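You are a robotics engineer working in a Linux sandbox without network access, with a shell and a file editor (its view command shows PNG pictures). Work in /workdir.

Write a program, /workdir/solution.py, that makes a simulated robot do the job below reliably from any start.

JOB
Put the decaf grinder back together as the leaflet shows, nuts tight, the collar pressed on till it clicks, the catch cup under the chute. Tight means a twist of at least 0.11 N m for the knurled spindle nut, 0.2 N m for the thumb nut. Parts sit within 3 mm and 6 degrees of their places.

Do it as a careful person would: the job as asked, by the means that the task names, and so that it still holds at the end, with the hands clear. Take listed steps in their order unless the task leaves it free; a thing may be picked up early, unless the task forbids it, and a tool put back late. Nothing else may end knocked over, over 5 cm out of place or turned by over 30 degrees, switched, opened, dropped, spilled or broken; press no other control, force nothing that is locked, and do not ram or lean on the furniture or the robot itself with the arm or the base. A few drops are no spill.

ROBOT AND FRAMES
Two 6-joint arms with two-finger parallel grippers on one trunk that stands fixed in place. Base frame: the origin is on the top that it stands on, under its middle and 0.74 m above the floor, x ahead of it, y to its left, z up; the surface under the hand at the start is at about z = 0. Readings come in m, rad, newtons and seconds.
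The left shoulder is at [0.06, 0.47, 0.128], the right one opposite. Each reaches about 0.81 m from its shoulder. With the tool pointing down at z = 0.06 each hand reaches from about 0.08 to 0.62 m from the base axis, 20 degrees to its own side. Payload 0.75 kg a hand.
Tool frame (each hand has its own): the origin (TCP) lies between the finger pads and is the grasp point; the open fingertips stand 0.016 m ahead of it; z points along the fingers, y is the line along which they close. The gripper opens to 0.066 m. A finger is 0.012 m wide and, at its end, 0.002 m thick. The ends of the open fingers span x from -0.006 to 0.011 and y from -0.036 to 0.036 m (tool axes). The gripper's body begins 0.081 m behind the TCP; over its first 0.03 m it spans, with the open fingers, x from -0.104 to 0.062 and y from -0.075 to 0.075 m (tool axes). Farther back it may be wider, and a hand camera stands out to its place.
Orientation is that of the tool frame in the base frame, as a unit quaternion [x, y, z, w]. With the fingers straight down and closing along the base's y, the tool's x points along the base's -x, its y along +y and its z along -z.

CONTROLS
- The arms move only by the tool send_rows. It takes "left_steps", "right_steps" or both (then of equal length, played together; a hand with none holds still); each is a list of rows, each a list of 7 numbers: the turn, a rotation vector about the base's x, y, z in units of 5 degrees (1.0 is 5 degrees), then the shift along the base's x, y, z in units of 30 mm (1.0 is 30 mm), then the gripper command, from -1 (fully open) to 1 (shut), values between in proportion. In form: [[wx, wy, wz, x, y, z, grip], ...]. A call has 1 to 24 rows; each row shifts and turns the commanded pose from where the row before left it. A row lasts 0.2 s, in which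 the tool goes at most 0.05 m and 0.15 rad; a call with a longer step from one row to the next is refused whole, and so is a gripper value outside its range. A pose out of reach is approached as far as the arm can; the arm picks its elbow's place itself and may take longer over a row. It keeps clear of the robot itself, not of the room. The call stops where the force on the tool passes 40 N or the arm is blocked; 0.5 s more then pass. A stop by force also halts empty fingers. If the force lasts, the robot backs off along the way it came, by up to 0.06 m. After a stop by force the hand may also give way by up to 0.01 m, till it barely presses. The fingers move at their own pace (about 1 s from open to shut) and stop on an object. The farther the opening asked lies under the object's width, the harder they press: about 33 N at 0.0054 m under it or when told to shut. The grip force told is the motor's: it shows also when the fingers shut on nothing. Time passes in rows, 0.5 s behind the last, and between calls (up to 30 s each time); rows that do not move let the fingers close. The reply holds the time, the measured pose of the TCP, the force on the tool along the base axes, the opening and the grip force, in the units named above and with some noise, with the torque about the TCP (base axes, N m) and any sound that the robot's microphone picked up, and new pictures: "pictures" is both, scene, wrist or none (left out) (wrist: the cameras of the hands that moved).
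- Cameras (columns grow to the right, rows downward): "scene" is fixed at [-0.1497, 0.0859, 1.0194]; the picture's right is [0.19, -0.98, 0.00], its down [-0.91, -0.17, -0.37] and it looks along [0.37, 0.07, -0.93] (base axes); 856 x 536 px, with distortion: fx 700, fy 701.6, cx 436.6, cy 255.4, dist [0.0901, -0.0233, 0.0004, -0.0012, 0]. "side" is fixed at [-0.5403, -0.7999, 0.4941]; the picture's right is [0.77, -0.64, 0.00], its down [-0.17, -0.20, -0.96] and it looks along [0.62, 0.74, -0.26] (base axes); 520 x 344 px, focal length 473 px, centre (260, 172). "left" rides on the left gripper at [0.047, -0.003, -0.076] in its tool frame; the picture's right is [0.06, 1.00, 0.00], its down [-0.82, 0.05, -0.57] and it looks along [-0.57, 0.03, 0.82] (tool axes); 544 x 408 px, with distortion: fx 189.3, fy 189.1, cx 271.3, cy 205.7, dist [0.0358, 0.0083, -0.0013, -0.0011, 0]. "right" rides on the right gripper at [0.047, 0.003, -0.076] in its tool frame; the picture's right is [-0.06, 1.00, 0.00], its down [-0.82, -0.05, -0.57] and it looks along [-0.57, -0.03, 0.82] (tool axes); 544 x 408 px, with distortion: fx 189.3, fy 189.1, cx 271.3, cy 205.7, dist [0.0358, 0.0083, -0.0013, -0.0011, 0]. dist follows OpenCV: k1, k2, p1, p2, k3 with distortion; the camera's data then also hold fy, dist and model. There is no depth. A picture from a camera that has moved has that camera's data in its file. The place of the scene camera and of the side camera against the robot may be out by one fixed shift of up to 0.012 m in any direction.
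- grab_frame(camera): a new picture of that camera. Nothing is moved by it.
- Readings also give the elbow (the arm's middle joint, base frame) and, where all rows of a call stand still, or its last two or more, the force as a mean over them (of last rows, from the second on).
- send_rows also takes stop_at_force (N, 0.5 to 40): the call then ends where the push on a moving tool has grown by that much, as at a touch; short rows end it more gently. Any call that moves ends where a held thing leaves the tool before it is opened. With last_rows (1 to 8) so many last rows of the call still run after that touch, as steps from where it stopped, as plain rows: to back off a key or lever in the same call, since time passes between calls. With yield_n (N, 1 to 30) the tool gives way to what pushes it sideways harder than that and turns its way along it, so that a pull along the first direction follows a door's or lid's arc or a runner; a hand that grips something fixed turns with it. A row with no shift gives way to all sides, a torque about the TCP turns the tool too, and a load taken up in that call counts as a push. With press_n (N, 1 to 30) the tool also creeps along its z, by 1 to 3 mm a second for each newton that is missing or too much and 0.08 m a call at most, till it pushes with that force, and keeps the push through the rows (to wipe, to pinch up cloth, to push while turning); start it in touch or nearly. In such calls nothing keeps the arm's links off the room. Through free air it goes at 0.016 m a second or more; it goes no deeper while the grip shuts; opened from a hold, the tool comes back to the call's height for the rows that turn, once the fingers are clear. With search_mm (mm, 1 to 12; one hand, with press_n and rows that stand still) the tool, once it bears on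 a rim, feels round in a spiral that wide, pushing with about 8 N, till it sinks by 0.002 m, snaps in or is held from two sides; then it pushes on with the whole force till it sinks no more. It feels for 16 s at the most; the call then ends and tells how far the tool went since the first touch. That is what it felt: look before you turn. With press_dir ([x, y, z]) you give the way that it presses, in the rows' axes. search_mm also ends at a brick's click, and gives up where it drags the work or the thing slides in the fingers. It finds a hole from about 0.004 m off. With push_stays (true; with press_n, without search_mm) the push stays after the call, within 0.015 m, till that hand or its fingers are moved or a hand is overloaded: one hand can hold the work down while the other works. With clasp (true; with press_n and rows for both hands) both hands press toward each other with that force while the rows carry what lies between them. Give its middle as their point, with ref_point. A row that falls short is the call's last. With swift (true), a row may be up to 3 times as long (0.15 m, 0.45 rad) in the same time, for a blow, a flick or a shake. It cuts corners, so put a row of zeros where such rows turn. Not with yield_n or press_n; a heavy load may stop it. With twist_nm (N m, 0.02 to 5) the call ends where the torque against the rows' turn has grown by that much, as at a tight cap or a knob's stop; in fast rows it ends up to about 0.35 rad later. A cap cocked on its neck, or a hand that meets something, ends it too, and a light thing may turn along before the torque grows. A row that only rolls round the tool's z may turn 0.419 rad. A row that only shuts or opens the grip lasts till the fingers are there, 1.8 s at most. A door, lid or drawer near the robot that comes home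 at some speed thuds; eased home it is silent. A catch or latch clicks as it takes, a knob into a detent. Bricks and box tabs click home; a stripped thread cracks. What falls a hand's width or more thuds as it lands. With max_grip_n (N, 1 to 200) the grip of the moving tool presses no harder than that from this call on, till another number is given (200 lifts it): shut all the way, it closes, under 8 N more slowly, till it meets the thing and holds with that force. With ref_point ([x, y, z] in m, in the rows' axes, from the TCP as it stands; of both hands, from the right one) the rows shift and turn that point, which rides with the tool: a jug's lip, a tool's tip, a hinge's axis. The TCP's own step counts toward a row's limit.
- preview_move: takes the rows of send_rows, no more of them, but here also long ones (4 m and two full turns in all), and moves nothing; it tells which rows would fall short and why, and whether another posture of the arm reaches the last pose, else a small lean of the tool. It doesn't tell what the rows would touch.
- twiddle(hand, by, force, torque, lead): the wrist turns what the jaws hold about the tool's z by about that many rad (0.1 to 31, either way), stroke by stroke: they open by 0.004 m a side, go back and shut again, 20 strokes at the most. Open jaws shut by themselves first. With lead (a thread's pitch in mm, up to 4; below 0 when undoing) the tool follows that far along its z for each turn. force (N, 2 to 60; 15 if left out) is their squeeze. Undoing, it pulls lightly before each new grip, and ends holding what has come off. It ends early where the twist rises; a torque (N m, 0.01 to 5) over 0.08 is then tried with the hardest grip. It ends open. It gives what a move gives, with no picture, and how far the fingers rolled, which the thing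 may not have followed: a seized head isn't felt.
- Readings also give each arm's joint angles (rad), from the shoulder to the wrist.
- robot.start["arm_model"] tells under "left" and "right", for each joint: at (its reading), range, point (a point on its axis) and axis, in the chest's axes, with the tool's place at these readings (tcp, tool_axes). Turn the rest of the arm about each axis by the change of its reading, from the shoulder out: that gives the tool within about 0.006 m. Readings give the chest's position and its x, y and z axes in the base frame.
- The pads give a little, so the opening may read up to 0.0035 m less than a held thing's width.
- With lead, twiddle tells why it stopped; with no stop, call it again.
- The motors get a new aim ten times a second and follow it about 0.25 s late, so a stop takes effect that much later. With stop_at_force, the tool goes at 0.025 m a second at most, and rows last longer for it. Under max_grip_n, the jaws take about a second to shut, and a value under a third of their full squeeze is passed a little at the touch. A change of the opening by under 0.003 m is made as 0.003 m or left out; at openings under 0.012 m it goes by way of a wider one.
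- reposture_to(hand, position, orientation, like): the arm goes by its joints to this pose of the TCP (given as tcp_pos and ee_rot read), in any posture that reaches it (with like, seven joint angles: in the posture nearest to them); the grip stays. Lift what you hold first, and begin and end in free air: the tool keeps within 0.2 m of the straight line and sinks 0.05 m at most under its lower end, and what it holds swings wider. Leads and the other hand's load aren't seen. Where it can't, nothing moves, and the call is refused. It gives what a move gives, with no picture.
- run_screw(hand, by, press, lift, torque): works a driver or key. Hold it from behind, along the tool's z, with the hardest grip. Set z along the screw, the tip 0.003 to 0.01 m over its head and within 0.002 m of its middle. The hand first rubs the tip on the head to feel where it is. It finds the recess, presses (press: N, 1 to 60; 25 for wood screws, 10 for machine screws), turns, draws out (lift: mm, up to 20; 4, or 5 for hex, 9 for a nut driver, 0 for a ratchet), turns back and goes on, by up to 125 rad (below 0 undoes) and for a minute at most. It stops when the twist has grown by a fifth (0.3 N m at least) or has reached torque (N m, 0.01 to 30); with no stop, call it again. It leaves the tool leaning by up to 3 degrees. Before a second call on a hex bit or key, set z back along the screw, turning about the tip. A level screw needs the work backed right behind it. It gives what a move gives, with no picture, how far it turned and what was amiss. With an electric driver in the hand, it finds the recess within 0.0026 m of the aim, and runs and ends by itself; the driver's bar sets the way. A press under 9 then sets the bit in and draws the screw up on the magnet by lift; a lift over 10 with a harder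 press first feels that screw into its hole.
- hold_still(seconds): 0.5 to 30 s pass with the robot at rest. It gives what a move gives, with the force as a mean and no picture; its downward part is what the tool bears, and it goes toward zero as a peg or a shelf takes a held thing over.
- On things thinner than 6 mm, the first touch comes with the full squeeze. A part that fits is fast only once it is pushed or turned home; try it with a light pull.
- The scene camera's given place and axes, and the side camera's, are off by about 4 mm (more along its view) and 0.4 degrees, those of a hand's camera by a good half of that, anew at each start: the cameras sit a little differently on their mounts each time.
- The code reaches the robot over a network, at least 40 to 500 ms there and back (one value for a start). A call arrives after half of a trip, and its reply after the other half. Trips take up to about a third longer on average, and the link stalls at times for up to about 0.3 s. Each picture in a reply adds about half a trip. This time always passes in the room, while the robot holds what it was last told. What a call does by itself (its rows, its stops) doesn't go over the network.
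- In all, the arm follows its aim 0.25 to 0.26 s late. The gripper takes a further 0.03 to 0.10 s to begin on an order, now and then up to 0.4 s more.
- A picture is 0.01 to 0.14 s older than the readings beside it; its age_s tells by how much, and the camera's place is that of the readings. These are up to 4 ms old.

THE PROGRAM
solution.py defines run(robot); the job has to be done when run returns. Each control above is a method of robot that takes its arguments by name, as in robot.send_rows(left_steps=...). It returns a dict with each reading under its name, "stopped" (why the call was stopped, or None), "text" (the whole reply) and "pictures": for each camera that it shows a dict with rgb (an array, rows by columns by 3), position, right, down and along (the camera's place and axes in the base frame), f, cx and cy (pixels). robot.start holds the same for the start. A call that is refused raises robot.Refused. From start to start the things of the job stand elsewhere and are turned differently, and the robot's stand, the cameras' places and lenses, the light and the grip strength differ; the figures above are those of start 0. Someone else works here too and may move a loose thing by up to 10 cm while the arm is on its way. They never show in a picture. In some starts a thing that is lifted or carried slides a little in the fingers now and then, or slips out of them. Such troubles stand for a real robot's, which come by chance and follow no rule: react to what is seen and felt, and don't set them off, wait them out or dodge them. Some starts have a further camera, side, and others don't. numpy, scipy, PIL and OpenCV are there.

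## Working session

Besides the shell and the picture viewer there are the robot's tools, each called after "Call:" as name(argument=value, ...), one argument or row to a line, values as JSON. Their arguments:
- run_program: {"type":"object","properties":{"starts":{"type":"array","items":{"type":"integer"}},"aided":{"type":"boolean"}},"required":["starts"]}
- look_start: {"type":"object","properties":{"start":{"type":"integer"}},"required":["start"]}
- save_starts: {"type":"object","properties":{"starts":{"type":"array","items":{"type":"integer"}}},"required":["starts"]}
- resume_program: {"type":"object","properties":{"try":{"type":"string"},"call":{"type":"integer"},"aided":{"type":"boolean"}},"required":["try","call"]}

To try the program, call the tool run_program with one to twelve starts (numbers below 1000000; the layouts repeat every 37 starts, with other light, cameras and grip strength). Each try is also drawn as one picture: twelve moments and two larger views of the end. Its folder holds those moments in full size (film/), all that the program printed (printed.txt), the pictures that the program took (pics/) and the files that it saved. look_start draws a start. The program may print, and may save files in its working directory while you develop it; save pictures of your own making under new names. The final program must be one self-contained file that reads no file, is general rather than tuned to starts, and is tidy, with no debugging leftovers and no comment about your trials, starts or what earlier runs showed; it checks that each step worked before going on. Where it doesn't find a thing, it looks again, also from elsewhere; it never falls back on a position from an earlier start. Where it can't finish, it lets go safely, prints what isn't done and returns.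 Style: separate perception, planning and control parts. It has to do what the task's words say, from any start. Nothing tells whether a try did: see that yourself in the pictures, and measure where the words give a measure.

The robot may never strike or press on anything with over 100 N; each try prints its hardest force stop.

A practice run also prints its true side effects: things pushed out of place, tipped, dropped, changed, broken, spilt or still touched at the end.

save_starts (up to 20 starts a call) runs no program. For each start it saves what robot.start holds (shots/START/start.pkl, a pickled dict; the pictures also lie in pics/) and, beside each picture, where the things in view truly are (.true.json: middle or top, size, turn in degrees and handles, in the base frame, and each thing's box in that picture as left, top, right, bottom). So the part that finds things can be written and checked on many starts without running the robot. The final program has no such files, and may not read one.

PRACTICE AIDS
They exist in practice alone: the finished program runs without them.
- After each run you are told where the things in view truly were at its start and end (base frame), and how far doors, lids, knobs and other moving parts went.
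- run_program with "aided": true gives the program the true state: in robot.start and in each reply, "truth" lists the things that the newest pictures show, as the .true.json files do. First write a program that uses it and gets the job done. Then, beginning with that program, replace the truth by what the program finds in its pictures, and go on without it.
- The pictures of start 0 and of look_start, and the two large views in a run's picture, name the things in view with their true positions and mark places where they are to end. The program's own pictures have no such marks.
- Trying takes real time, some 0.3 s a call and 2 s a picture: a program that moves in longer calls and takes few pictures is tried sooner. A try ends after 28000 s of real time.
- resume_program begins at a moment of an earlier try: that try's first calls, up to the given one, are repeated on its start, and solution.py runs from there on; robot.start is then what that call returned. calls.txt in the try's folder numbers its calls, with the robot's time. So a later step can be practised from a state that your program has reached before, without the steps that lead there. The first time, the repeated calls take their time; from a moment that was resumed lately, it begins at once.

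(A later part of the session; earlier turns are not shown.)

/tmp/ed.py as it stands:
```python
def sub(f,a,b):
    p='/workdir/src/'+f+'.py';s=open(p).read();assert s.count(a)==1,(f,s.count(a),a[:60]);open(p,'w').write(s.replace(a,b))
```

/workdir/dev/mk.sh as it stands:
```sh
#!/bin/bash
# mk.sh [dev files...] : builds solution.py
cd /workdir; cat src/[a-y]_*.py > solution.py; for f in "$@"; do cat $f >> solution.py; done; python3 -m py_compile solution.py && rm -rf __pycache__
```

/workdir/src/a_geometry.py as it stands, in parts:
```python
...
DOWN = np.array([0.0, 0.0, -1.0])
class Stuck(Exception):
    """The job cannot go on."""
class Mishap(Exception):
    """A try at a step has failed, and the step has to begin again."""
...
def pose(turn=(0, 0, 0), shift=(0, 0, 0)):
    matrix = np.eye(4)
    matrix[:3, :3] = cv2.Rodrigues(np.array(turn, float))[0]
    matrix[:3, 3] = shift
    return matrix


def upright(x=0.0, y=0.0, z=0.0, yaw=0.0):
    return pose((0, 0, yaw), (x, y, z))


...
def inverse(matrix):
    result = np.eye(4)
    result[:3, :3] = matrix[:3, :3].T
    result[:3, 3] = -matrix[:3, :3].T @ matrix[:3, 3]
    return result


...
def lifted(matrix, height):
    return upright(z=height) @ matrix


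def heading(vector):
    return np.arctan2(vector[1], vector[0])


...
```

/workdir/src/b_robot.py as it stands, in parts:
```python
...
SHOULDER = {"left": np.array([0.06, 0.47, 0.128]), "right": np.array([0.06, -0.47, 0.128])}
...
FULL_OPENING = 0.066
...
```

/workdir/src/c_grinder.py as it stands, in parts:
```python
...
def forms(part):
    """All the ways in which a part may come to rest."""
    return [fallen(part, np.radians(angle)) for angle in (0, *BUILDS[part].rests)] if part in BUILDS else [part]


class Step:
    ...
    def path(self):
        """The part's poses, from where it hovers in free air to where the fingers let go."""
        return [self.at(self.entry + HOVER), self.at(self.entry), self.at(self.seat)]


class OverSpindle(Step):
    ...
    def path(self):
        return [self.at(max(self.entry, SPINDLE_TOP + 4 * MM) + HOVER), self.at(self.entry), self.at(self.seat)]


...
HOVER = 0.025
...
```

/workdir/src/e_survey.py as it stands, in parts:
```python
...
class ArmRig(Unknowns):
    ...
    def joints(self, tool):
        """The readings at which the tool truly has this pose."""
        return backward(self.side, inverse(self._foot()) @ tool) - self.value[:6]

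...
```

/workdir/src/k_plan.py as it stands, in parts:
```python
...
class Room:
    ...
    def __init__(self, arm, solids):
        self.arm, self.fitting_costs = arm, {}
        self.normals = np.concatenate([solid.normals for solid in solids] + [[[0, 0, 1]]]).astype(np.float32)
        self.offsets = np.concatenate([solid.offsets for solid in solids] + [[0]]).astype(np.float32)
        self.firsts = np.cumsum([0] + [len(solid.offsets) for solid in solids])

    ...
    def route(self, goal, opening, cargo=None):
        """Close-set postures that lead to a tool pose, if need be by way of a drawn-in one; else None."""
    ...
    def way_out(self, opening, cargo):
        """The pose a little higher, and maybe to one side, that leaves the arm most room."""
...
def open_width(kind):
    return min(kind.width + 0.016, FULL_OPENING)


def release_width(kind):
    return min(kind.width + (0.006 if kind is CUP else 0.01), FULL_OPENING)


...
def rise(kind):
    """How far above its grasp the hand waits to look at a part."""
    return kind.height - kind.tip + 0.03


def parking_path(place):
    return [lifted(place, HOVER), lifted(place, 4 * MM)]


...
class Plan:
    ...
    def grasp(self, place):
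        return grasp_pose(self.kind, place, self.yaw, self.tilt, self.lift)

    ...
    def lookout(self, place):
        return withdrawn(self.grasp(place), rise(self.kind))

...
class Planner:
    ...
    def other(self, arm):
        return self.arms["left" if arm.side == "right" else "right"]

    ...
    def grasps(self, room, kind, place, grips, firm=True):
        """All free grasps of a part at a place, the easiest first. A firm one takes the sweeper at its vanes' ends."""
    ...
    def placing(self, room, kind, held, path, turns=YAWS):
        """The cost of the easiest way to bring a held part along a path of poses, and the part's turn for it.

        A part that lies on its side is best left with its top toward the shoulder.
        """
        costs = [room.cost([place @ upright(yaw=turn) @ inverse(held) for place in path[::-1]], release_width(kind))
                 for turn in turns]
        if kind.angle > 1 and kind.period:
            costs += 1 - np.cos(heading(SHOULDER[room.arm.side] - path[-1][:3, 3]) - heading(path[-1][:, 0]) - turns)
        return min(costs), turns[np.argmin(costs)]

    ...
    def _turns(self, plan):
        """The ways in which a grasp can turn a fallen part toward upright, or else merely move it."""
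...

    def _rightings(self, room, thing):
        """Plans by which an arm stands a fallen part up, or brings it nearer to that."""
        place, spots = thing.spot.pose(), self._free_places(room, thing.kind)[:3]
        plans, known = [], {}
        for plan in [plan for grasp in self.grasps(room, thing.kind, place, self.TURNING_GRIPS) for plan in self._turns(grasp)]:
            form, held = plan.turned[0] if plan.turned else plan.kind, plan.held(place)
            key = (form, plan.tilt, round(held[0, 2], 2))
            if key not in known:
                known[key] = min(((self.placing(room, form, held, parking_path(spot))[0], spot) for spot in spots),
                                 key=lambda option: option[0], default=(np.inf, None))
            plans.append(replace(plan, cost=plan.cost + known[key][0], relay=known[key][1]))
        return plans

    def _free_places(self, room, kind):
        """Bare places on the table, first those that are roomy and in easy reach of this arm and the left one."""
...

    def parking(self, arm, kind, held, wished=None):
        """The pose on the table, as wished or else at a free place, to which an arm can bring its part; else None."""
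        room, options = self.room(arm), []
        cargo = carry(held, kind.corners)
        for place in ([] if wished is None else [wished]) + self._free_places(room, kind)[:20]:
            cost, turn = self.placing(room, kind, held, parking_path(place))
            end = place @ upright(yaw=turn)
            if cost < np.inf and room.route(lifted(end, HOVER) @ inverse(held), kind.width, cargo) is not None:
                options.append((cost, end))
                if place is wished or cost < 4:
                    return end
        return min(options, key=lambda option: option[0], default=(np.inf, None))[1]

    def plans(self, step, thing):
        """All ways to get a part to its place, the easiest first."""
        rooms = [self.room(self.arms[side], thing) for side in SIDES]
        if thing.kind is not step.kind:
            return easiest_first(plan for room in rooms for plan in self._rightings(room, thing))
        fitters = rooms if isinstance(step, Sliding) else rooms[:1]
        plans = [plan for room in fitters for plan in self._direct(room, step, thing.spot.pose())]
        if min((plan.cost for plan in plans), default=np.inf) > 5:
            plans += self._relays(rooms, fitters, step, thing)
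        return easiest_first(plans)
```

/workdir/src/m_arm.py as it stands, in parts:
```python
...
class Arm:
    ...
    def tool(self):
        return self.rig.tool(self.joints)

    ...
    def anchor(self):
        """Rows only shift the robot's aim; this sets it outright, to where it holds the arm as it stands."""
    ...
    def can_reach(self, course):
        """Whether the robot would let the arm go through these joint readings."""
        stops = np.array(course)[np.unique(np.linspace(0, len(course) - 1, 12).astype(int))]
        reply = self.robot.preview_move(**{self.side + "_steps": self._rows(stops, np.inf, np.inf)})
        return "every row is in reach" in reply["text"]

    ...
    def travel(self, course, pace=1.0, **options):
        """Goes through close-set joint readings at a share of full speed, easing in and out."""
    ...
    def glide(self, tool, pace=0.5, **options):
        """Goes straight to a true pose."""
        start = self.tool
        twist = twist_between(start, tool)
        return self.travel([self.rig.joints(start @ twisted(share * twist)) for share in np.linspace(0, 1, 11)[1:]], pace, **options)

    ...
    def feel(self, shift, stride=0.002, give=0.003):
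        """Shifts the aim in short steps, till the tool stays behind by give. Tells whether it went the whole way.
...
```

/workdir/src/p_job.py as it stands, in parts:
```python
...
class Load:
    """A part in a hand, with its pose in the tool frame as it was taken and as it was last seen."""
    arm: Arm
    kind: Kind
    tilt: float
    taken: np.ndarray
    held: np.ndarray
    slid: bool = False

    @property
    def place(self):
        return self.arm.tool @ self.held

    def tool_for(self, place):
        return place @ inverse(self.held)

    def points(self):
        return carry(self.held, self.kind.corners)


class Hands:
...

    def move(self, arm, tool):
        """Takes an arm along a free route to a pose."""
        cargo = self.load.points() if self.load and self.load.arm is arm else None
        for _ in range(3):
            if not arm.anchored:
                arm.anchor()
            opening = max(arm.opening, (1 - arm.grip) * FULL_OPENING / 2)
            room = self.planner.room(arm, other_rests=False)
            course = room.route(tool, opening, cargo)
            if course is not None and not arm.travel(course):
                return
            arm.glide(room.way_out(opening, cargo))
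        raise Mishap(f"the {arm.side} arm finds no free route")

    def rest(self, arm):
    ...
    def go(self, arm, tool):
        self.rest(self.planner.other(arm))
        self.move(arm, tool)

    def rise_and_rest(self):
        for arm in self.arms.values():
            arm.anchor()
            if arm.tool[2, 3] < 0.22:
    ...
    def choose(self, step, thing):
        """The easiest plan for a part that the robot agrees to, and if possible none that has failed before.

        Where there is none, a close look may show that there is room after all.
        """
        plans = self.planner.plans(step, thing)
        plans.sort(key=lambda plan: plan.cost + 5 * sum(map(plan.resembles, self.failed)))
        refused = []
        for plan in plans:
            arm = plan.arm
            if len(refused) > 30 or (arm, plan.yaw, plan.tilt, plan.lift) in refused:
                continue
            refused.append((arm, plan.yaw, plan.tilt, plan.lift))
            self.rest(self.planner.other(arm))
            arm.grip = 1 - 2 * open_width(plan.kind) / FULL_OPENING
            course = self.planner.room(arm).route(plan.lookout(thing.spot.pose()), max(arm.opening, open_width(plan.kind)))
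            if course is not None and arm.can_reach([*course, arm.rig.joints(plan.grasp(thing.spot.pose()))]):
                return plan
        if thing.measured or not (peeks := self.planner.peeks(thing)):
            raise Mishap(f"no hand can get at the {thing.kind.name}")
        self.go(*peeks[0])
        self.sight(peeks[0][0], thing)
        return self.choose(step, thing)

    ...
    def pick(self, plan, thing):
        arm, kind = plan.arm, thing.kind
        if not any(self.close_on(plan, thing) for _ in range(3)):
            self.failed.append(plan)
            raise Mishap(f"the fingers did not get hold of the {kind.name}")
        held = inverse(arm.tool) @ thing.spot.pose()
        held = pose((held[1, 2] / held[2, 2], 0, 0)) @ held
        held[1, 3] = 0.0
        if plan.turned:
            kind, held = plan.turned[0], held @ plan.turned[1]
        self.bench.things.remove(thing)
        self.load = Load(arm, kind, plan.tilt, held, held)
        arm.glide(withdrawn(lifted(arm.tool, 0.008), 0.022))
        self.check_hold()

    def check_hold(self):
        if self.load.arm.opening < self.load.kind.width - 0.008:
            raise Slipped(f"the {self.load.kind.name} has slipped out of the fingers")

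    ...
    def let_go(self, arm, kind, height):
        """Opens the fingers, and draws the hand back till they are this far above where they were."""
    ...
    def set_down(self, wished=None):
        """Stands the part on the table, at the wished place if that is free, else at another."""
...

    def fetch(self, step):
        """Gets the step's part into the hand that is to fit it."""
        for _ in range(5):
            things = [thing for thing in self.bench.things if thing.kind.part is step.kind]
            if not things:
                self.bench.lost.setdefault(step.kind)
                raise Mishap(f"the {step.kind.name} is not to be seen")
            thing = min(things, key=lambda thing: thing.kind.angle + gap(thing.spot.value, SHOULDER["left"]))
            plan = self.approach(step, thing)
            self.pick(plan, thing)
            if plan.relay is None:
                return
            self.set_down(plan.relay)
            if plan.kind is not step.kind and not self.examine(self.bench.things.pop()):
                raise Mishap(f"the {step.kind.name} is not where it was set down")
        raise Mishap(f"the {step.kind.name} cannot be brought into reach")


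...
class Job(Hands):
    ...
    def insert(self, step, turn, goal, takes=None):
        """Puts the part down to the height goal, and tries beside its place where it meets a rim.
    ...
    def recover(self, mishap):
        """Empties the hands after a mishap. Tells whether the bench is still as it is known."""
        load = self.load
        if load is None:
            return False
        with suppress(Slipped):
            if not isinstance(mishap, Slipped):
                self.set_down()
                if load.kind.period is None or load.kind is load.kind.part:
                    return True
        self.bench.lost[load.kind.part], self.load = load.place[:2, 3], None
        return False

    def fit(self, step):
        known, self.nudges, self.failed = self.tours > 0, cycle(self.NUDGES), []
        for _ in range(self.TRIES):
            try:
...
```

```bash
cd /workdir; cat src/g_bench.py; cat dev/h.py dev/r.py dev/e_flip.py dev/e_top.py; cat /tmp/top.py /tmp/ed.py
```

```text
# ======================================================================================================================
# Perception: what stands on the bench
# ======================================================================================================================

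CLEAR_FIT, SURE_FIT, GOOD_FIT, FAIR_FIT, FAINT_FIT = 0.77, 0.66, 0.46, 0.35, 0.27


@dataclass(eq=False)
class Thing:
    """A loose part on the table, and whether a hand's camera has measured it from near by."""
    kind: Kind
    spot: Spot
    measured: bool = False


class Bench:
    """What is known of the motor, the leaflet and the loose parts."""

    def __init__(self):
        self.survey = Survey()
        self.shape = Motor()
        self.motor = self.leaflet = None
        self.things, self.missed, self.clutter = [], [], []
        self.lost = {}
        self.fitted = self.shape.fitted

    def solids(self, without=None, clutter=True):
        placed = [(thing.kind.solids, thing.spot.pose()) for thing in self.things if thing is not without]
        if self.motor is not None:
            placed.append((self.shape.solids, self.motor.pose()))
            placed += [(step.kind.solids, self.motor.pose() @ step.at(step.seat)) for step in self.fitted]
        if self.leaflet is not None:
            placed.append(([Leaflet.solid], self.leaflet))
        return [solid.moved(place) for solids, place in placed for solid in solids] + (self.clutter if clutter else [])

    def _overhead(self, views):
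        return Overhead(views, [*self.solids(clutter=False), *PLINTHS, TRUNK])

    def find_motor(self, view):
        """Looks for the motor anywhere in a view. Tells whether it is found beyond doubt."""
        for place in Overhead([view], [*PLINTHS, TRUNK]).motor_places():
            spots = [Spot(*place, yaw, spread=0.015, yaw_spread=0.08) for yaw in np.arange(0, 2 * np.pi, np.pi / 12)]
            fit, spot = max(((self.survey.measure(view, self.shape, spot), spot) for spot in spots), key=lambda pair: pair[0].quality)
            self.last = fit.quality
            if fit.quality > SURE_FIT and fit.share > 0.4:
                seen = view.camera @ fit.place
                self.motor = Spot(*seen[:2, 3], heading(seen[:, 0]), spread=0.02, yaw_spread=0.1)
                return fit.quality > CLEAR_FIT
        return False

    def take_stock(self, views, kinds):
        """Finds these loose parts anew, and the first time also all else that stands in the way.

        Parts that have got lost may lie any way up and are left out. For each of them the leads are returned.
        """
        self.things = []
        if self.leaflet is None:
            self.leaflet = self._overhead(views).leaflet()
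        overhead, missing = self._overhead(views), [kind for kind in kinds if kind not in self.lost]
        peaks = [(score, place, kind) for kind in set(missing) for score, place in overhead.peaks(overhead.standing(kind), 6)]
        for score, place, kind in sorted(peaks, key=lambda peak: -peak[0]):
            if kind in missing and score > 0.17 and all(solid.gap([*place, 0.002]) > kind.radius / 2 for solid in self.solids()):
                missing.remove(kind)
                self.things.append(Thing(kind, Spot(*place, overhead.housing_yaw(place) if kind is HOUSING else 0.0)))
                self.things[-1].score = score
        if not self.clutter:
            self.clutter = self._overhead(views).clutter()
        return {part: self._leads(overhead, part) for part in self.lost if part in kinds}

    def _leads(self, overhead, part):
        """Spots, the likeliest first, at which something unknown may be a lost part."""
        solids, last_seen = [*self.solids(), *PLINTHS, TRUNK], self.lost[part]
        peaks = [(2 * score, place, 0.0) for score, place in overhead.peaks(overhead.standing(part), 3)]
        for floor in (0.0, Motor.plate[1, 2], Motor.body[1, 2]):
            peaks += [(min(score, 0.6), place, floor) for score, place in overhead.peaks(overhead.tinted(part, floor), 40)]
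        leads = []
        for score, place, floor in peaks:
            local = carry(inverse(self.motor.pose()), [*place, floor - MM])
            borne = not floor or any(solid.gap(local) < 0 for solid in self.shape.solids)
            if borne and all(solid.gap([*place, floor + 0.008]) > 0.004 for solid in solids):
                distance = 0.0 if last_seen is None else gap(place, last_seen)
                leads.append((score / (1 + (distance / 0.2) ** 2), Spot(*place, floor=floor)))
        spots = []
        for _, spot in sorted(leads, key=lambda lead: -lead[0]):
            if all(gap(spot.value, other.value) > part.radius + 0.005 for other in spots):
                spots.append(spot)
        return spots[:5]

    def identify(self, views, thing):
        """Finds out from close views how a part lies. Tells whether it is there.

        One that was laid on its side still points about the same way.
        """
        part, spot = thing.kind.part, thing.spot
        span = np.pi / 2 if np.sin(thing.kind.angle) > 0.5 else np.pi

        def spot_of(view, fit):
            place = view.camera @ fit.place
            return Spot(*place[:2, 3], heading(place[:, 0]), 0.002, 0.04, spot.floor)

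        def evidence(fit):
            return (fit.quality - FAIR_FIT) * fit.count

        options = []
        for view, form in product(views, forms(part)):
            guesses = [Spot(*spot.value[:2], spot.value[2] + turn, 0.004 + 0.2 * form.radius, 0.1, spot.floor)
                       for turn in (np.arange(-span, span, np.pi / 8) if form.period else [0.0])]
            for fit in sorted((self.survey.measure(view, form, guess) for guess in guesses), key=evidence)[-3:]:
                found = spot_of(view, fit)
                fits = [self.survey.measure(each, form, found) for each in views]
                options.append((sum(map(evidence, fits)), np.mean([each.quality for each in fits]), form, found))
        self.last = sorted(options, key=lambda option: -option[0])
        _, quality, form, found = max(options, key=lambda option: option[0], default=(0.0, 0.0, None, None))
        if quality > GOOD_FIT:
            self.things.append(Thing(form if form.angle else part, found, measured=form.angle > 0))
        return quality > GOOD_FIT

    def sight_fingers(self, view, opening):
        """Tells the survey how a hand's camera sits over its fingers."""
        screens, view.screens = view.screens, []
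        fit = self.survey.measure(view, Fingers(opening), None)
        view.screens = screens
        if fit.quality > GOOD_FIT:
            self.survey.add(view, None, fit)

    def sight_motor(self, view):
        """Measures the motor. Returns its pose as this view has it, or None."""
        fit = refit(view, self.shape, self.survey.measure(view, self.shape, self.motor))
        self.last = fit.quality, fit.share
        if fit.quality < GOOD_FIT or fit.share < 0.15:
            return None
        self.survey.add(view, self.motor, fit)
        return view.camera @ self.survey.measure(view, self.shape, self.motor).place

    def add_fitted(self, step):
        self.fitted.append(step)
        self.shape.cover(step, step.seat)

    def motor_touched(self):
        self.motor = Spot(*self.motor.value, spread=0.002, yaw_spread=0.015)

    def sight_thing(self, view, thing):
        """Measures a loose part from near by. Tells whether it is there.

        Faint edges will do where the part was missed before and the look round has found it again.
        """
        kind, (x, y, yaw) = thing.kind, thing.spot.value
        spots = [thing.spot]
        if not thing.measured:
            turns = np.arange(0, kind.period, 0.26) if kind is SWEEPER else [0.0]
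            spots = [Spot(x, y, yaw + turn, 0.006, 0.08, thing.spot.floor) for turn in turns]
        fit, spot = max(((self.survey.measure(view, kind, spot), spot) for spot in spots), key=lambda pair: pair[0].quality)
        fit = refit(view, kind, fit)
        faint = any(other.kind is kind and gap(other.spot.value, (x, y)) < 0.01 for other in self.missed)
        self.last = fit.quality
        if fit.quality < (FAINT_FIT if faint else FAIR_FIT if thing.measured else GOOD_FIT):
            self.missed.append(thing)
            if faint:
                self.lost[kind.part] = (x, y)
            return False
        self.survey.add(view, spot, fit)
        thing.spot, thing.measured = spot, True
        return True

    def sight_load(self, view, kind, held, proof):
        """The pose of a part in the fingers, and whether a fit as good as proof shows it to have left the pose held."""
        from_pinch = adjoint(inverse(held) @ pose(shift=carry(held, [0, 0, kind.pinch_height(kind.tip)])))
        firm, loose = (from_pinch @ np.diag(np.square(spread)) @ from_pinch.T for spread in (
            [0.004, 0.008, 0.04, 0.0005, 0.0003, 0.0005], [0.005, 0.1, 0.06, 0.0025, 0.0004, 0.004]))
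        guess = inverse(view.rig.mount()) @ held
        near, far = fit_shape(view, kind, guess, firm), fit_shape(view, kind, guess, loose)
        shift = np.sqrt(np.mean(np.square(Outline(view, kind, guess).outward_motion @ twist_between(guess, far.place))))
        self.last = near.quality, far.quality, shift, twist_between(guess, far.place)
        pivot = np.hypot(*twist_between(guess, far.place)[:2])
        gain = far.quality - near.quality
        if far.quality > proof and (shift > 2.5 and gain > 0.08 or pivot > 0.12 and gain > 0.25):
            return view.rig.mount() @ far.place, True
        if near.quality < FAIR_FIT:
            return held, False
        from_top = adjoint(upright(z=kind.height))
        jitter = from_top @ np.diag(np.square([0.04, 0.04, 0.002, 0.0002, 0.0002, 0.0002])) @ from_top.T
        ray = near.place[:3, :3].T @ near.place[:3, 3] + [0, 0, kind.height]
        jitter[3:, 3:] += 0.015 ** 2 * np.outer(ray, ray)
        seen, information = near.measurement(jitter)
        miss = seen + twist_between(guess, near.place)
        return held @ twisted(np.linalg.solve(np.linalg.inv(firm) + information, information @ miss)), False
# ---- dev harness
import pickle,time,traceback,inspect,builtins
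np.set_printoptions(precision=2,suppress=True,linewidth=200)
BYNAME={k.name:k for k in KINDS}
_LOG=None
def log(*a):
    global _LOG
    _LOG=_LOG or open('log.txt','w');builtins.print(*a,file=_LOG,flush=True)
def print(*a): log('##',*a);builtins.print(*a)
class Log:
    def __init__(s,robot,start):
        s.r=robot;s.start=start;s.Refused=robot.Refused;s.truth={};s.n=0;s.trace=[];s.note(start);s.keys=set(start)
    def note(s,r):
        for n in {t['name'] for t in r.get('truth') or []}: s.truth[n]=[dict(t,call=s.n) for t in r['truth'] if t['name']==n]
    def __getattr__(s,k):
        def f(**kw):
            r=getattr(s.r,k)(**kw);s.n+=1;s.note(r);s.last=r
            s.trace.append((s.n,k,kw,{a:b for a,b in r.items() if a not in('pictures','text','truth')}))
            if k=='preview_move' and 'every row is in reach' not in r['text']: log('   preview:',r['text'][20:120].replace('\n',' '))
            if k in('send_rows','reposture_to'):
                new={a:r[a] for a in set(r)-s.keys if 'mean force' not in a and 'allow' not in a and 'so far' not in a}
                new={a:b for a,b in new.items() if 'torque' not in str(b)}
                if new or r['stopped'] and 'torque' not in r['stopped']: log('   call',s.n,str(new)[:170],r['stopped'])
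            return r
        return f
class DevJob(Job):
    def __init__(s,robot,start=None):
        s.r=Log(robot,start or robot.start);super().__init__(s.r);s.rec=[];s.t0=time.time();s.marks={};s.hook();s.now=''
    def hook(s):
        for a in s.arms.values():
            def f(course,a=a,**k):
                q0=a.joints;r=Arm.follow(a,course,**k)
                s.r.trace[-1][3]['lag']=dict(side=a.side,q0=q0,q=a.joints,aim=a.aim,way=a.way.copy(),goal=course[-1],ok=k.get('learn',True) and a.anchored and not r,by=inspect.stack(0)[1].function);return r
            def v(a=a):
                w=Arm.view(a);s.keep(a.side,inspect.stack(0)[1].function,w.posture,a.opening,a.rig.value.copy());return w
            a.follow=f;a.view=v
    def keep(s,cam,tag,q,opening=None,rig=None):
        p=dict(s.r.last['pictures'][cam]);p['jpg']=cv2.imencode('.jpg',p.pop('rgb'),[cv2.IMWRITE_JPEG_QUALITY,97,cv2.IMWRITE_JPEG_SAMPLING_FACTOR,cv2.IMWRITE_JPEG_SAMPLING_FACTOR_444])[1]
        s.rec.append(dict(tag=tag+' '+(s.load.kind.name if s.load else s.now),hand=cam,pic=p,q=q,opening=opening,truth=dict(s.r.truth),rig=rig,call=s.r.n,tour=s.tours,
            held=s.load and s.load.taken.copy(),motor=s.bench.motor and s.bench.motor.value.copy(),fitted=len(s.bench.fitted)))
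    def tru(s,kind,near=None):
        L=s.r.truth.get(kind.name)
        if not L:return ''
        m=s.r.truth['grinder motor'][0];t=min(L,key=lambda t:gap(t['centre'],m['centre'] if near is None else near))
        loc=carry(inverse(upright(*m['centre'][:2],0,np.radians(m['yaw']))),t['centre'])*1000
        return f"TRUE {t['centre'][:2]} local {loc[:2].round(1)} z {t['foot_top_z']} tilt {t['tilt']} yaw {t['yaw']} (age {s.r.n-t['call']})"
    def look_at_load(s,*a):
        v=super().look_at_load(*a);l=s.bench.last
        log(f'  {s.r.n} load q {l[0]:.2f} {l[1]:.2f} px {l[2]:.1f} {(l[3]*1000).round(0)}',s.load.arm.opening,'SLID' if s.load.slid else '',s.tru(s.load.kind,s.load.place[:3,3]) if l[2]>2 else '');return v
    def motor_near(s,view,step):
        b=s.bench.motor.pose();m=super().motor_near(view,step);l=s.bench.last
        log(f'  {s.r.n} motor q {l[0]:.2f} share {l[1]:.2f} moved {(twist_between(b@step.at(step.entry),m@step.at(step.entry))[2:]*1000).round(1)}');return m
    def lower(s,step,goal):
        r=super().lower(step,goal);log(f'  {s.r.n} lower {r} foot {s.load.place[2,3]*1000:.1f} goal {goal*1000:.1f} F {s.load.arm.force}');return r
    def pick(s,plan,thing):
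        log(f'  {s.r.n} plan',plan.arm.side,f'cost {plan.cost:.1f} yaw {plan.yaw:.2f} tilt {plan.tilt} lift {plan.lift} skew {plan.skew}',None if plan.relay is None else plan.relay[:2,3],f'TURN {plan.kind.angle:.2f}->{(plan.turned[0] if plan.turned else plan.kind).angle:.2f}' if plan.kind.angle else '','at',thing.spot.value*1000,[t['centre'] for t in s.r.truth.get(thing.kind.name,[])]);super().pick(plan,thing)
    def sight(s,arm,thing):
        try: super().sight(arm,thing)
        finally:
            if s.bench.last<.55: log(f'  {s.r.n} sight q {s.bench.last:.2f}',thing.spot.value*1000,[t['centre'] for t in s.r.truth.get(thing.kind.name,[])])
    def close_on(s,plan,thing):
        r=super().close_on(plan,thing)
        if not r: log(f'  {s.r.n} close_on failed')
        return r
    def recover(s,m):
        r=super().recover(m)
        if isinstance(m,Slipped):
            s.r.grab_frame(camera='scene');s.keep('scene','slip',None);log('   SLIP',s.r.truth.get(s.now))
        return r
    def look_round(s):
        super().look_round();s.r.grab_frame(camera='scene');s.keep('scene','after',None)
        log(f'  {s.r.n} stock',' '.join(f"{t.kind.name.split()[-1][:4]} {getattr(t,'score',0):.2f}"+(f"/{min(gap(t.spot.value,u['centre']) for u in s.r.truth[t.kind.name])*1000:.0f}" if t.kind.name in s.r.truth else '') for t in s.bench.things),len(s.bench.things),'of',13-len(s.bench.fitted))
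        for k in KINDS:
            for t in s.r.truth.get(k.name,[]):
                if t['tilt']>8: log('   TIPPED',t)
    def examine(s,thing):
        part,spot=thing.kind.part,thing.spot;n=len(s.rec);r=super().examine(thing);L=s.r.truth.get(part.name,[]);t=min(L,key=lambda t:gap(t['centre'],spot.value)) if L else None;seen=[]
        for e,q,f,sp in s.bench.last:
            key=(round(np.degrees(f.angle)),round(np.degrees(sp.value[2])/30) if f.period else 0)
            if key not in [k for k,_ in seen]: seen.append((key,f'{key[0]}@{np.degrees(sp.value[2]):.0f}:{e:.0f}/{q:.2f}'))
        for x in s.rec[n:]: x['lead']=(part.name,spot.value.copy(),spot.floor,s.r.n)
        log(f'  {s.r.n} examine {part.name} {r} views {len(s.rec)-n}',*[x for _,x in seen[:4]],'TRUE',t and (t['tilt'],t['yaw'],round(gap(t['centre'],(s.bench.things[-1].spot if r else spot).value)*1000),s.r.n-t['call']));return r
    def put_in_place(s,step):
        super().put_in_place(step);log(f'  {s.r.n} fitted',s.tru(step.kind,carry(s.bench.motor.pose(),[*step.place,0])))
    def fit(s,step):
        s.now=step.kind.name;log(f'== {step.kind.name} call {s.r.n} real {time.time()-s.t0:.0f}s');s.mark(STEPS.index(step));super().fit(step)
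    def mark(s,i):
        if s.tours: s.marks[i]=(s.r.n,pickle.dumps(dict(rigs={h:a.rig.value for h,a in s.arms.items()},lag={h:(a.lag.state,a.lag.doubt) for h,a in s.arms.items()},motor=s.bench.motor.value,leaflet=s.bench.leaflet,clutter=[c.points for c in s.bench.clutter],
            things=[(t.kind.name,t.spot.value) for t in s.bench.things],grip={h:a.grip for h,a in s.arms.items()})))
    def restore(s,O,i):
        for h,a in s.arms.items():
            a.rig.value=O['rigs'][h].copy();a.lag.state,a.lag.doubt=O['lag'][h];a.grip=O['grip'][h];a.rig.guess=a.rig.value.copy();a.rig.spread=a.rig.spread*.05
        b=s.bench;b.motor=Spot(*O['motor'],.001,.005);b.leaflet=O['leaflet'];b.things=[Thing(BYNAME[n],Spot(*v)) for n,v in O['things']];b.clutter=[Solid(c) for c in O['clutter']];s.tours=1
        for st in STEPS[:i]: b.add_fitted(st)
        s.r.keys|=set(s.r.start)
    def save(s):
        pickle.dump(dict(rec=s.rec,trace=s.r.trace,marks=s.marks,spot=s.bench.motor and s.bench.motor.value,rigs={h:a.rig.value for h,a in s.arms.items()}),open('rec.pkl','wb'));print('calls',s.r.n,f'real {time.time()-s.t0:.0f}s')
def _wrap(name,fmt):
    old=getattr(NutRunner,name)
    def f(s,*a,**k):
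        t=time.time();r=old(s,*a,**k);log(f'   {s.arm.robot.n} {name}',fmt(s,r),f'{time.time()-t:.0f}s');return r
    setattr(NutRunner,name,f)
_wrap('stroke',lambda s,r:f'{s.turned:.1f} twist {s.arm.twist:.2f} {r}')
_wrap('wring',lambda s,r:f'{np.array(s.last)} {s.arm.opening}')
_wrap('engage',lambda s,r:f'{r} rise {1000*(s.arm.robot.trace[-2][3]["left_tcp_pos"][2]-s.arm.robot.trace[-3][3]["left_tcp_pos"][2]):.1f} turned {s.turned:.1f} arc {np.array(s.arc)}')
def dev_run(robot,cls=DevJob,old=None,i=0,steps=None):
    st=None
    if old:
        O=pickle.loads(pickle.load(open(f'/workdir/runs/{old}/rec.pkl','rb'))['marks'][i][1])
        st=robot.send_rows(left_steps=[[0]*6+[O['grip']['left']]],right_steps=[[0]*6+[O['grip']['right']]],pictures='both')
    j=cls(robot,st)
    def work():
        if old:
            j.restore(O,i)
            for step in STEPS[i:steps]: j.fit(step)
        else: j.do()
    for part in (work,j.clear_away):
        try: part()
        except (Stuck,Mishap) as e: print('Stopped:',e)
        except Exception: log(traceback.format_exc());print(traceback.format_exc()[-300:])
    print('fitted',len(j.bench.fitted));j.save()
def run(robot): dev_run(robot)
def run(robot):
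    """turns some parts over on purpose, then does the job with them as lost parts"""
    j=DevJob(robot)
    try:
        j.rise_and_rest();j.look_round()
        for part in (SPINDLE_NUT,CUP,SWEEPER,LID,CONE):
            step=[s for s in STEPS if s.kind is part][0];j.now=part.name;j.failed=[];log('== flip',part.name,j.r.n)
            t=[t for t in j.bench.things if t.kind is part][0]
            try:
                if part in (SPINDLE_NUT,CUP):
                    t.kind=fallen(part,np.pi);plan=j.approach(step,t)
                    for k in range(3):
                        j.pick(plan,t);j.set_down(plan.relay);t=j.bench.things[-1]
                        if t.kind.angle<.5: break
                        if t.kind.angle<2: t.kind=fallen(part,np.pi/2)
                        plan=j.approach(step,t)
                    t.kind=part
                else: topple(j,t,np.random.default_rng(1))
                j.bench.lost[part]=j.bench.things[-1].spot.value[:2]
            except Mishap as m: log('mishap',m);j.recover(m);j.bench.lost[part]=None
        j.clear_away();j.look_round()
        for step in STEPS: j.fit(step)
    except Exception: log(traceback.format_exc());print(traceback.format_exc()[-400:])
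    j.clear_away();j.save()
def topple(j,thing,rng):
    kind,P=thing.kind,j.planner;place=thing.spot.pose();want=rng.uniform(1.25,1.7) if rng.random()<.5 or kind in(BEARING,BUSH,SPINDLE_NUT,RING) else rng.uniform(2.1,2.4)
    if kind in (SWEEPER,CONE,LID): want=rng.uniform(1.9,2.4)
    best=None
    for side in SIDES:
        room=P.room(j.arms[side],thing);spots=P._free_places(room,HOPPER)[:2];known={}
        for plan in P.grasps(room,kind,place,[(-.7,0),(-.55,0),(.8,0),(-.3,0),(0,0)]):
            sense=-1 if plan.tilt<=0 else 1
            turned=fallen(kind,want);p=replace(plan,turned=(turned,upright(yaw=plan.skew+np.arccos(sense))@inverse(turned.inner)));held=p.held(place)
            if plan.tilt not in known:
                known[plan.tilt]=(np.inf,)
                for h in (0.002,.01,.02,.03,.045,.06):
                    o=min(((*P.placing(room,turned,held,[lifted(s,h+.03),lifted(s,h)]),lifted(s,h)) for s in spots),key=lambda o:o[0])
                    if o[0]<9: known[plan.tilt]=(o[0]+200*h,o[1],o[2]);break
            c=plan.cost+known[plan.tilt][0]
            if c<np.inf and (best is None or c<best[0]): best=(c,p,*known[plan.tilt][1:])
    if best is None: log('no topple',kind.name);return
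    _,plan,turn,spot=best;arm=plan.arm
    j.rest(P.other(arm));arm.grip=1-2*open_width(kind)/FULL_OPENING
    j.go(arm,plan.lookout(place));j.sight(arm,thing);j.pick(plan,thing)
    end=spot@upright(yaw=turn);j.go(arm,j.load.tool_for(lifted(end,.03)));j.look_at_load();arm.glide(j.load.tool_for(end));j.let_go(arm,kind,.05);j.rest(arm)
    j.r.grab_frame(camera='scene');t=min(j.r.truth[kind.name],key=lambda t:gap(t['centre'],spot[:3,3]))
    log('TOPPLED',kind.name,f'by {want:.2f} from {spot[2,3]:.3f} at',spot[:2,3],t)
    big=Kind(kind.name,1000*np.hypot(kind.radius,kind.height/2),1000*t['foot_top_z'][1],[(10,10)],(20,1),kind.tint)
    new=Thing(big,Spot(*t['centre'][:2]));j.bench.things.append(new)
    pk=P.peek(new)
    if pk: j.go(*pk);pk[0].view();j.rec[-1]['tag']='peek '+kind.name
def run(robot):
    j=DevJob(robot);rng=np.random.default_rng(int(abs(robot.start['left_tcp_pos'][0]*1e4)))
    try:
        j.rise_and_rest();j.look_round()
        ts=[t for t in j.bench.things if t.kind in BUILDS];rng.shuffle(ts)
        for t in ts[:7]:
            j.now=t.kind.name
            try: topple(j,t,rng)
            except Mishap as m:
                log('mishap',m);j.recover(m)
        j.clear_away();j.mark(0);j.look_round()
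    except Exception: log(traceback.format_exc());print(traceback.format_exc()[-400:])
    j.save()
def topple(j,thing,rng):
    kind,P=thing.kind,j.planner;place=thing.spot.pose();want=rng.uniform(1.25,1.7) if rng.random()<.5 or kind in(BEARING,BUSH,SPINDLE_NUT,RING) else rng.uniform(2.1,2.4)
    if kind in (SWEEPER,CONE,LID): want=rng.uniform(1.9,2.4)
    best=None
    for side in SIDES:
        room=P.room(j.arms[side],thing);spots=P._free_places(room,HOPPER)[:2];known={}
        for plan in P.grasps(room,kind,place,[(-.7,0),(-.55,0),(.8,0),(-.3,0),(0,0)]):
            sense=-1 if plan.tilt<=0 else 1
            turned=fallen(kind,want);p=replace(plan,turned=(turned,upright(yaw=plan.skew+np.arccos(sense))@inverse(turned.inner)));held=p.held(place)
            if plan.tilt not in known:
                known[plan.tilt]=(np.inf,)
                for h in (0.002,.01,.02,.03,.045,.06):
                    o=min(((*P.placing(room,turned,held,[lifted(s,h+.03),lifted(s,h)]),lifted(s,h)) for s in spots),key=lambda o:o[0])
                    if o[0]<9: known[plan.tilt]=(o[0]+200*h,o[1],o[2]);break
            c=plan.cost+known[plan.tilt][0]
            if c<np.inf and (best is None or c<best[0]): best=(c,p,*known[plan.tilt][1:])
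    if best is None: log('no topple',kind.name);return
    _,plan,turn,spot=best;arm=plan.arm
    j.rest(P.other(arm));arm.grip=1-2*open_width(kind)/FULL_OPENING
    j.check_hold=lambda:None;j.go(arm,plan.lookout(place));j.sight(arm,thing);j.pick(plan,thing)
    end=spot@upright(yaw=turn);j.go(arm,j.load.tool_for(lifted(end,.03)));j.look_at_load();arm.glide(j.load.tool_for(end));j.let_go(arm,kind,.05);del j.check_hold;j.rest(arm)
    j.r.grab_frame(camera='scene');t=min(j.r.truth[kind.name],key=lambda t:gap(t['centre'],spot[:3,3]))
    log('TOPPLED',kind.name,f'by {want:.2f} from {spot[2,3]:.3f} at',spot[:2,3],t)
    big=Kind(kind.name,1000*np.hypot(kind.radius,kind.height/2),1000*t['foot_top_z'][1],[(10,10)],(20,1),kind.tint)
    new=Thing(big,Spot(*t['centre'][:2]));j.bench.things.append(new)
    pk=P.peek(new)
    if pk: j.go(*pk);pk[0].view();j.rec[-1]['tag']='peek '+kind.name
def sub(f,a,b):
    p='/workdir/src/'+f+'.py';s=open(p).read();assert s.count(a)==1,(f,s.count(a),a[:60]);open(p,'w').write(s.replace(a,b))
```

```bash
cd /workdir; rm -rf /tmp/src_bak5; cp -r src /tmp/src_bak5; cat > /tmp/e1.py <<'EOF'
import sys; sys.path.insert(0,'/tmp')
from ed import sub
s=open('/workdir/src/k_plan.py').read()
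s=s.replace('fitting_costs','known_costs'); open('/workdir/src/k_plan.py','w').write(s)
sub('k_plan','''        """The cost of the easiest way to bring a held part along a path of poses, and the part's turn for it.

        A part that lies on its side is best left with its top toward the shoulder.
        """
        costs = [room.cost([place @ upright(yaw=turn) @ inverse(held) for place in path[::-1]], release_width(kind))
                 for turn in turns]
        if kind.angle > 1 and kind.period:
            costs += 1 - np.cos(heading(SHOULDER[room.arm.side] - path[-1][:3, 3]) - heading(path[-1][:, 0]) - turns)
''','''        """The cost of the easiest way to bring a held part along a path of poses, and the part's turn for it."""
        costs = [room.cost([place @ upright(yaw=turn) @ inverse(held) for place in path[::-1]], release_width(kind))
                 for turn in turns]
''')
sub('k_plan','''    def _rightings(self, room, thing):
        """Plans by which an arm stands a fallen part up, or brings it nearer to that."""
        place, spots = thing.spot.pose(), self._free_places(room, thing.kind)[:3]
        plans, known = [], {}
        for plan in [plan for grasp in self.grasps(room, thing.kind, place, self.TURNING_GRIPS) for plan in self._turns(grasp)]:
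            form, held = plan.turned[0] if plan.turned else plan.kind, plan.held(place)
            key = (form, plan.tilt, round(held[0, 2], 2))
            if key not in known:
                known[key] = min(((self.placing(room, form, held, parking_path(spot))[0], spot) for spot in spots),
                                 key=lambda option: option[0], default=(np.inf, None))
''','''    def _rightings(self, room, kind, place):
        """Plans by which an arm stands a fallen part up, or brings it nearer to that."""
        plans, known = [], room.known_costs
        for plan in [plan for grasp in self.grasps(room, kind, place, self.TURNING_GRIPS) for plan in self._turns(grasp)]:
            form, held = plan.turned[0] if plan.turned else kind, plan.held(place)
            key = (form, plan.tilt, round(held[0, 2], 2))
            if key not in known:
                known[key] = min(((self.placing(room, form, held, parking_path(spot))[0], spot)
                                  for spot in self._free_places(room, kind)[:3]),
                                 key=lambda option: option[0], default=(np.inf, None))
''')
a=s.index('    def parking(self'); 
s=open('/workdir/src/k_plan.py').read()
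a=s.index('    def parking(self'); b=s.index('    def plans(self')
s=s[:a]+'''    def parkings(self, arm, kind, held, wished=None):
        """Poses on the table to which an arm can bring its part, the best first, and if possible at the wished place.

        A part that stays on its side is best left such that a hand can turn it further.
        """
        rooms = [self.room(each) for each in (arm, self.other(arm))]
        rest = min(forms(kind.part), key=lambda form: abs(form.angle - kind.angle))
        places = ([] if wished is None else [wished]) + self._free_places(rooms[0], kind)[:16]
        options = []
        for (rank, place), turn in product(enumerate(places), self.YAWS[::2 if rest.angle else 1]):
            cost = self.placing(rooms[0], kind, held, parking_path(place), [turn])[0] + 0.25 * rank
            end = place @ upright(yaw=turn)
            if cost < np.inf and rest.angle and rest.period:
                cost += min([40] + [plan.cost for room in rooms for plan in self._rightings(room, rest, end) if plan.turned])
            elif place is wished:
                cost -= 10
            options.append((cost, end))
        return [end for cost, end in sorted(options, key=lambda option: option[0]) if cost < np.inf]

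'''+s[b:]
s=s.replace('for plan in self._rightings(room, thing))','for plan in self._rightings(room, thing.kind, thing.spot.pose()))')
open('/workdir/src/k_plan.py','w').write(s)

sub('p_job','''    """A part in a hand, with its pose in the tool frame as it was taken and as it was last seen."""
    arm: Arm
    kind: Kind
    tilt: float
''','''    """A part in a hand: the tool's pose where it took the part, and the part's pose in the tool frame then and now."""
    arm: Arm
    kind: Kind
    tilt: float
    origin: np.ndarray
''')
sub('p_job','Load(arm, kind, plan.tilt, held, held)','Load(arm, kind, plan.tilt, arm.tool, held, held)')
sub('p_job','''    def move(self, arm, tool):
        """Takes an arm along a free route to a pose."""
        cargo = self.load.points() if self.load and self.load.arm is arm else None
        for _ in range(3):
            if not arm.anchored:
                arm.anchor()
            opening = max(arm.opening, (1 - arm.grip) * FULL_OPENING / 2)
            room = self.planner.room(arm, other_rests=False)
            course = room.route(tool, opening, cargo)
            if course is not None and not arm.travel(course):
                return
            arm.glide(room.way_out(opening, cargo))
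        raise Mishap(f"the {arm.side} arm finds no free route")
''','''    def bulk(self, arm):
        """The widest opening that a hand has on its next move, and the corners of what it holds."""
        cargo = self.load.points() if self.load and self.load.arm is arm else None
        return max(arm.opening, (1 - arm.grip) * FULL_OPENING / 2), cargo

    def can_go(self, arm, first, then):
        """Whether a free route leads to a pose, and the robot agrees to it and to the way on to a second pose."""
        self.rest(self.planner.other(arm))
        course = self.planner.room(arm, other_rests=False).route(first, *self.bulk(arm))
        return course is not None and arm.can_reach([*course, arm.rig.joints(then)])

    def move(self, arm, tool):
        """Takes an arm along a free route to a pose."""
        for _ in range(3):
            if not arm.anchored:
                arm.anchor()
            room = self.planner.room(arm, other_rests=False)
            course = room.route(tool, *self.bulk(arm))
            if course is not None and not arm.travel(course):
                return
            arm.glide(room.way_out(*self.bulk(arm)))
        raise Mishap(f"the {arm.side} arm finds no free route")
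''')
sub('p_job','''            self.rest(self.planner.other(arm))
            arm.grip = 1 - 2 * open_width(plan.kind) / FULL_OPENING
            course = self.planner.room(arm).route(plan.lookout(thing.spot.pose()), max(arm.opening, open_width(plan.kind)))
            if course is not None and arm.can_reach([*course, arm.rig.joints(plan.grasp(thing.spot.pose()))]):
                return plan
''','''            arm.grip = 1 - 2 * open_width(plan.kind) / FULL_OPENING
            if self.can_go(arm, plan.lookout(thing.spot.pose()), plan.grasp(thing.spot.pose())):
                return plan
''')
sub('p_job','''        self.rest(self.planner.other(arm))
        place = self.planner.parking(arm, kind, load.held, wished)
        if place is None:
            raise Stuck(f"there is no place to set the {kind.name} down")
''','''        places = self.planner.parkings(arm, kind, load.held, wished)[:60]
        place = next((each for each in places if self.can_go(arm, *map(load.tool_for, parking_path(each)))), None)
        if place is None:
            raise Mishap(f"there is no place to set the {kind.name} down")
''')
sub('p_job','''    def fetch(self, step):''','''    def put_back(self):
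        """Lets the part down where it was taken, or failing that where it is, till it rests on something."""
        load, arm = self.load, self.load.arm
        with suppress(Mishap):
            self.move(arm, lifted(load.origin, HOVER))
        self.check_hold()
        arm.feel(arm.tool[2, 3] * DOWN, stride=0.003)
        self.let_go(arm, load.kind, rise(load.kind))

    def fetch(self, step):''')
sub('p_job','''        with suppress(Slipped):
            if not isinstance(mishap, Slipped):
                self.set_down()
                if load.kind.period is None or load.kind is load.kind.part:
                    return True
''','''        if not isinstance(mishap, Slipped):
            with suppress(Mishap):
                self.set_down()
                if load.kind.period is None or load.kind is load.kind.part:
                    return True
            with suppress(Slipped):
                if self.load:
                    self.check_hold()
                    self.put_back()
''')
EOF
python3 /tmp/e1.py; sed -i '/pk=P.peek/d;/if pk: j.go/d' /tmp/top.py dev/e_top.py dev/e_flip.py; cat dev/c1.py dev/c4.py dev/lib.py; ls runs | tail -12; tail -30 runs/041_start34/log.txt | cut -c1-250
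```

```text
from p1 import *
def state(run,i,call):
    D=pickle.load(open(f'/workdir/runs/{run}/rec.pkl','rb'));O=pickle.loads(D['marks'][i][1])
    b=Bench();b.motor=Spot(*O['motor']);b.leaflet=O['leaflet'];b.things=[Thing(BYNAME[n],Spot(*v)) for n,v in O['things']];b.clutter=[Solid(c) for c in O['clutter']]
    for st in STEPS[:i]: b.add_fitted(st)
    arms={h:Fake(h) for h in SIDES}
    r=[t for t in D['trace'] if t[0]<=call and 'left_tcp_pos' in t[3]][-1][3]
    for h,a in arms.items(): a.rig.value=O['rigs'][h];a.joints=np.delete(r[h+'_joint angles'],2)
    return D,b,arms,Planner(b,arms)
if __name__=='__main__':
  for run,call in(('031_start11',901),('031_start27',852)):
    D,b,arms,P=state(run,12,call);b.things=[];held=[r for r in D['rec'] if r['held'] is not None][-1]['held'];a=arms['left']
    place=P.parking(a,CUP,held);room=P.room(a,other_rests=False)
    c,turn=P.placing(P.room(a),CUP,held,[lifted(place,HOVER),place]);goal=lifted(place,HOVER)@upright(yaw=turn)@inverse(held)
    cargo=carry(held,CUP.solids[0].points);s,e=a.joints,a.rig.joints(goal);print(place[:2,3],c,s,e,len(room.firsts),len(b.clutter))
    for h in (.15,.24,.36):
        st=[s,room.raised(s,h),room.raised(e,h),e];G=np.array([room.gaps(j,.05,cargo) for p,q in zip(st,st[1:]) for j in np.linspace(p,q,15)])
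        print(h,np.unravel_index(G.argmin(),G.shape),G.min().round(3),G.shape)
from lib import *
run=sys.argv[1];a,b=map(int,sys.argv[2:4]);h='left'
D=pickle.load(open(f'/workdir/runs/{run}/rec.pkl','rb'));rig=ArmRig(h);rig.value=D['rigs'][h];M=inverse(upright(*D['spot'][:2],yaw=D['spot'][2]))
for n,k,kw,r in D['trace']:
    if a<=n<=b and k=='send_rows':
        q=backward(h,pose(Rotation.from_quat(r[h+'_ee_rot']).as_rotvec(),r[h+'_tcp_pos']));T=M@rig.tool(q);g=r.get('lag',{}).get('goal')
        print(n,(T[:3,3]*1000).round(),'q',q,'goal',None if g is None else ((M@rig.tool(g))[:3,3]*1000).round(),r[h+'_opening'],(r['stopped'] or '')[:20])
"""dev: loads the source parts into one namespace + helpers"""
import glob,pickle,json,time,sys
sys.path.insert(0,'/workdir/dev')
for f in sorted(glob.glob('/workdir/src/[a-y]_*.py')): exec(compile(open(f).read(),f,'exec'))
from mont import mont
from geo import bright,zoom,things
np.set_printoptions(precision=2,suppress=True,linewidth=200)
BYNAME={k.name:k for k in KINDS}
def given(c):
    T=np.eye(4);R=np.array([c['right'],c['down'],c['along']],float).T;u,_,v=np.linalg.svd(R);T[:3,:3]=u@v;T[:3,3]=c['position'];return T
def oldview(r,rig):
    h=r['hand'];T=given(r['pic'])@inverse(camera_mount(h));T[:3,3]=r['read'][h+'_tcp_pos']
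    v=View(r['pic'],rig,backward(h,T));v.opening=r['read'][h+'_opening'];v.rgb=r['pic']['rgb'];return v
def screen(v): v.screens=[(FINGER_SOLID,inverse(v.rig.mount())@f) for f in finger_poses(v.opening)]
def dots(v,items,k=2,g=0.6):
    im=cv2.resize(bright(v.rgb,g),None,fx=k,fy=k,interpolation=cv2.INTER_CUBIC)
    for it in items:
        px=it if isinstance(it,np.ndarray) else Outline(v,*it).pixels
        for u in px: cv2.circle(im,tuple(np.round(((u+.5)*k-.5)*8).astype(int)),7,(0,255,0),-1,cv2.LINE_AA,3)
    return im
class Pic(dict):
    def __missing__(s,k):
        if k!='rgb': raise KeyError(k)
        return cv2.imdecode(s['jpg'],1)
def load(run):
    D=pickle.load(open(f'/workdir/runs/{run}/rec.pkl','rb'))
    for r in D['rec']: r['pic']=Pic(r['pic'])
    return D
def recview(r,rigvalue=None):
    h=r['hand']
    if h in SIDES:
        rig=ArmRig(h);rig.value=(r['rig'] if rigvalue is None else rigvalue).copy();v=View(r['pic'],rig,r['q']);v.opening=r['opening'];screen(v)
    else: v=View(r['pic'],FixedRig(),given_pose(r['pic']))
    v.rgb=r['pic']['rgb'];return v
def truepose(r,name,k=0):
    t=r['truth'][name][k];return upright(*t['centre'][:2],t['foot_top_z'][0],np.radians(t['yaw']))
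035_start139
035_start140
036_start30
036_start31
036_start32
036_start33
037_start32
038_start30
039_start31
040_start32
041_start34
041_start67
  File "solution.py", line 2007, in move
    raise Mishap(f"the {arm.side} arm finds no free route")
<run_path>.Mishap: the left arm finds no free route

During handling of the above exception, another exception occurred:

Traceback (most recent call last):
  File "solution.py", line 2578, in run
    except Mishap as m: log('mishap',m);j.recover(m);j.bench.lost[part]=None
                                        ~~~~~~~~~^^^
  File "solution.py", line 2476, in recover
    r=super().recover(m)
  File "solution.py", line 2378, in recover
    self.set_down()
    ~~~~~~~~~~~~~^^
  File "solution.py", line 2190, in set_down
    raise Stuck(f"there is no place to set the {kind.name} down")
<run_path>.Stuck: there is no place to set the sweeper down

## .bench.lost[part]=None
                                        ~~~~~~~~~^^^
  File "solution.py", line 2476, in recover
    r=super().recover(m)
  File "solution.py", line 2378, in recover
    self.set_down()
    ~~~~~~~~~~~~~^^
  File "solution.py", line 2190, in set_down
    raise Stuck(f"there is no place to set the {kind.name} down")
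<run_path>.Stuck: there is no place to set the sweeper down
```

```bash
cd /workdir; grep -n "def topple" dev/e_flip.py; dev/mk.sh dev/h.py dev/e_flip.py /tmp/top.py; tail -30 solution.py | head -5 | cut -c1-150
```

```text
            except Mishap as m: log('mishap',m);j.recover(m);j.bench.lost[part]=None
        j.clear_away();j.look_round()
        for step in STEPS: j.fit(step)
    except Exception: log(traceback.format_exc());print(traceback.format_exc()[-400:])
    j.clear_away();j.save()
```

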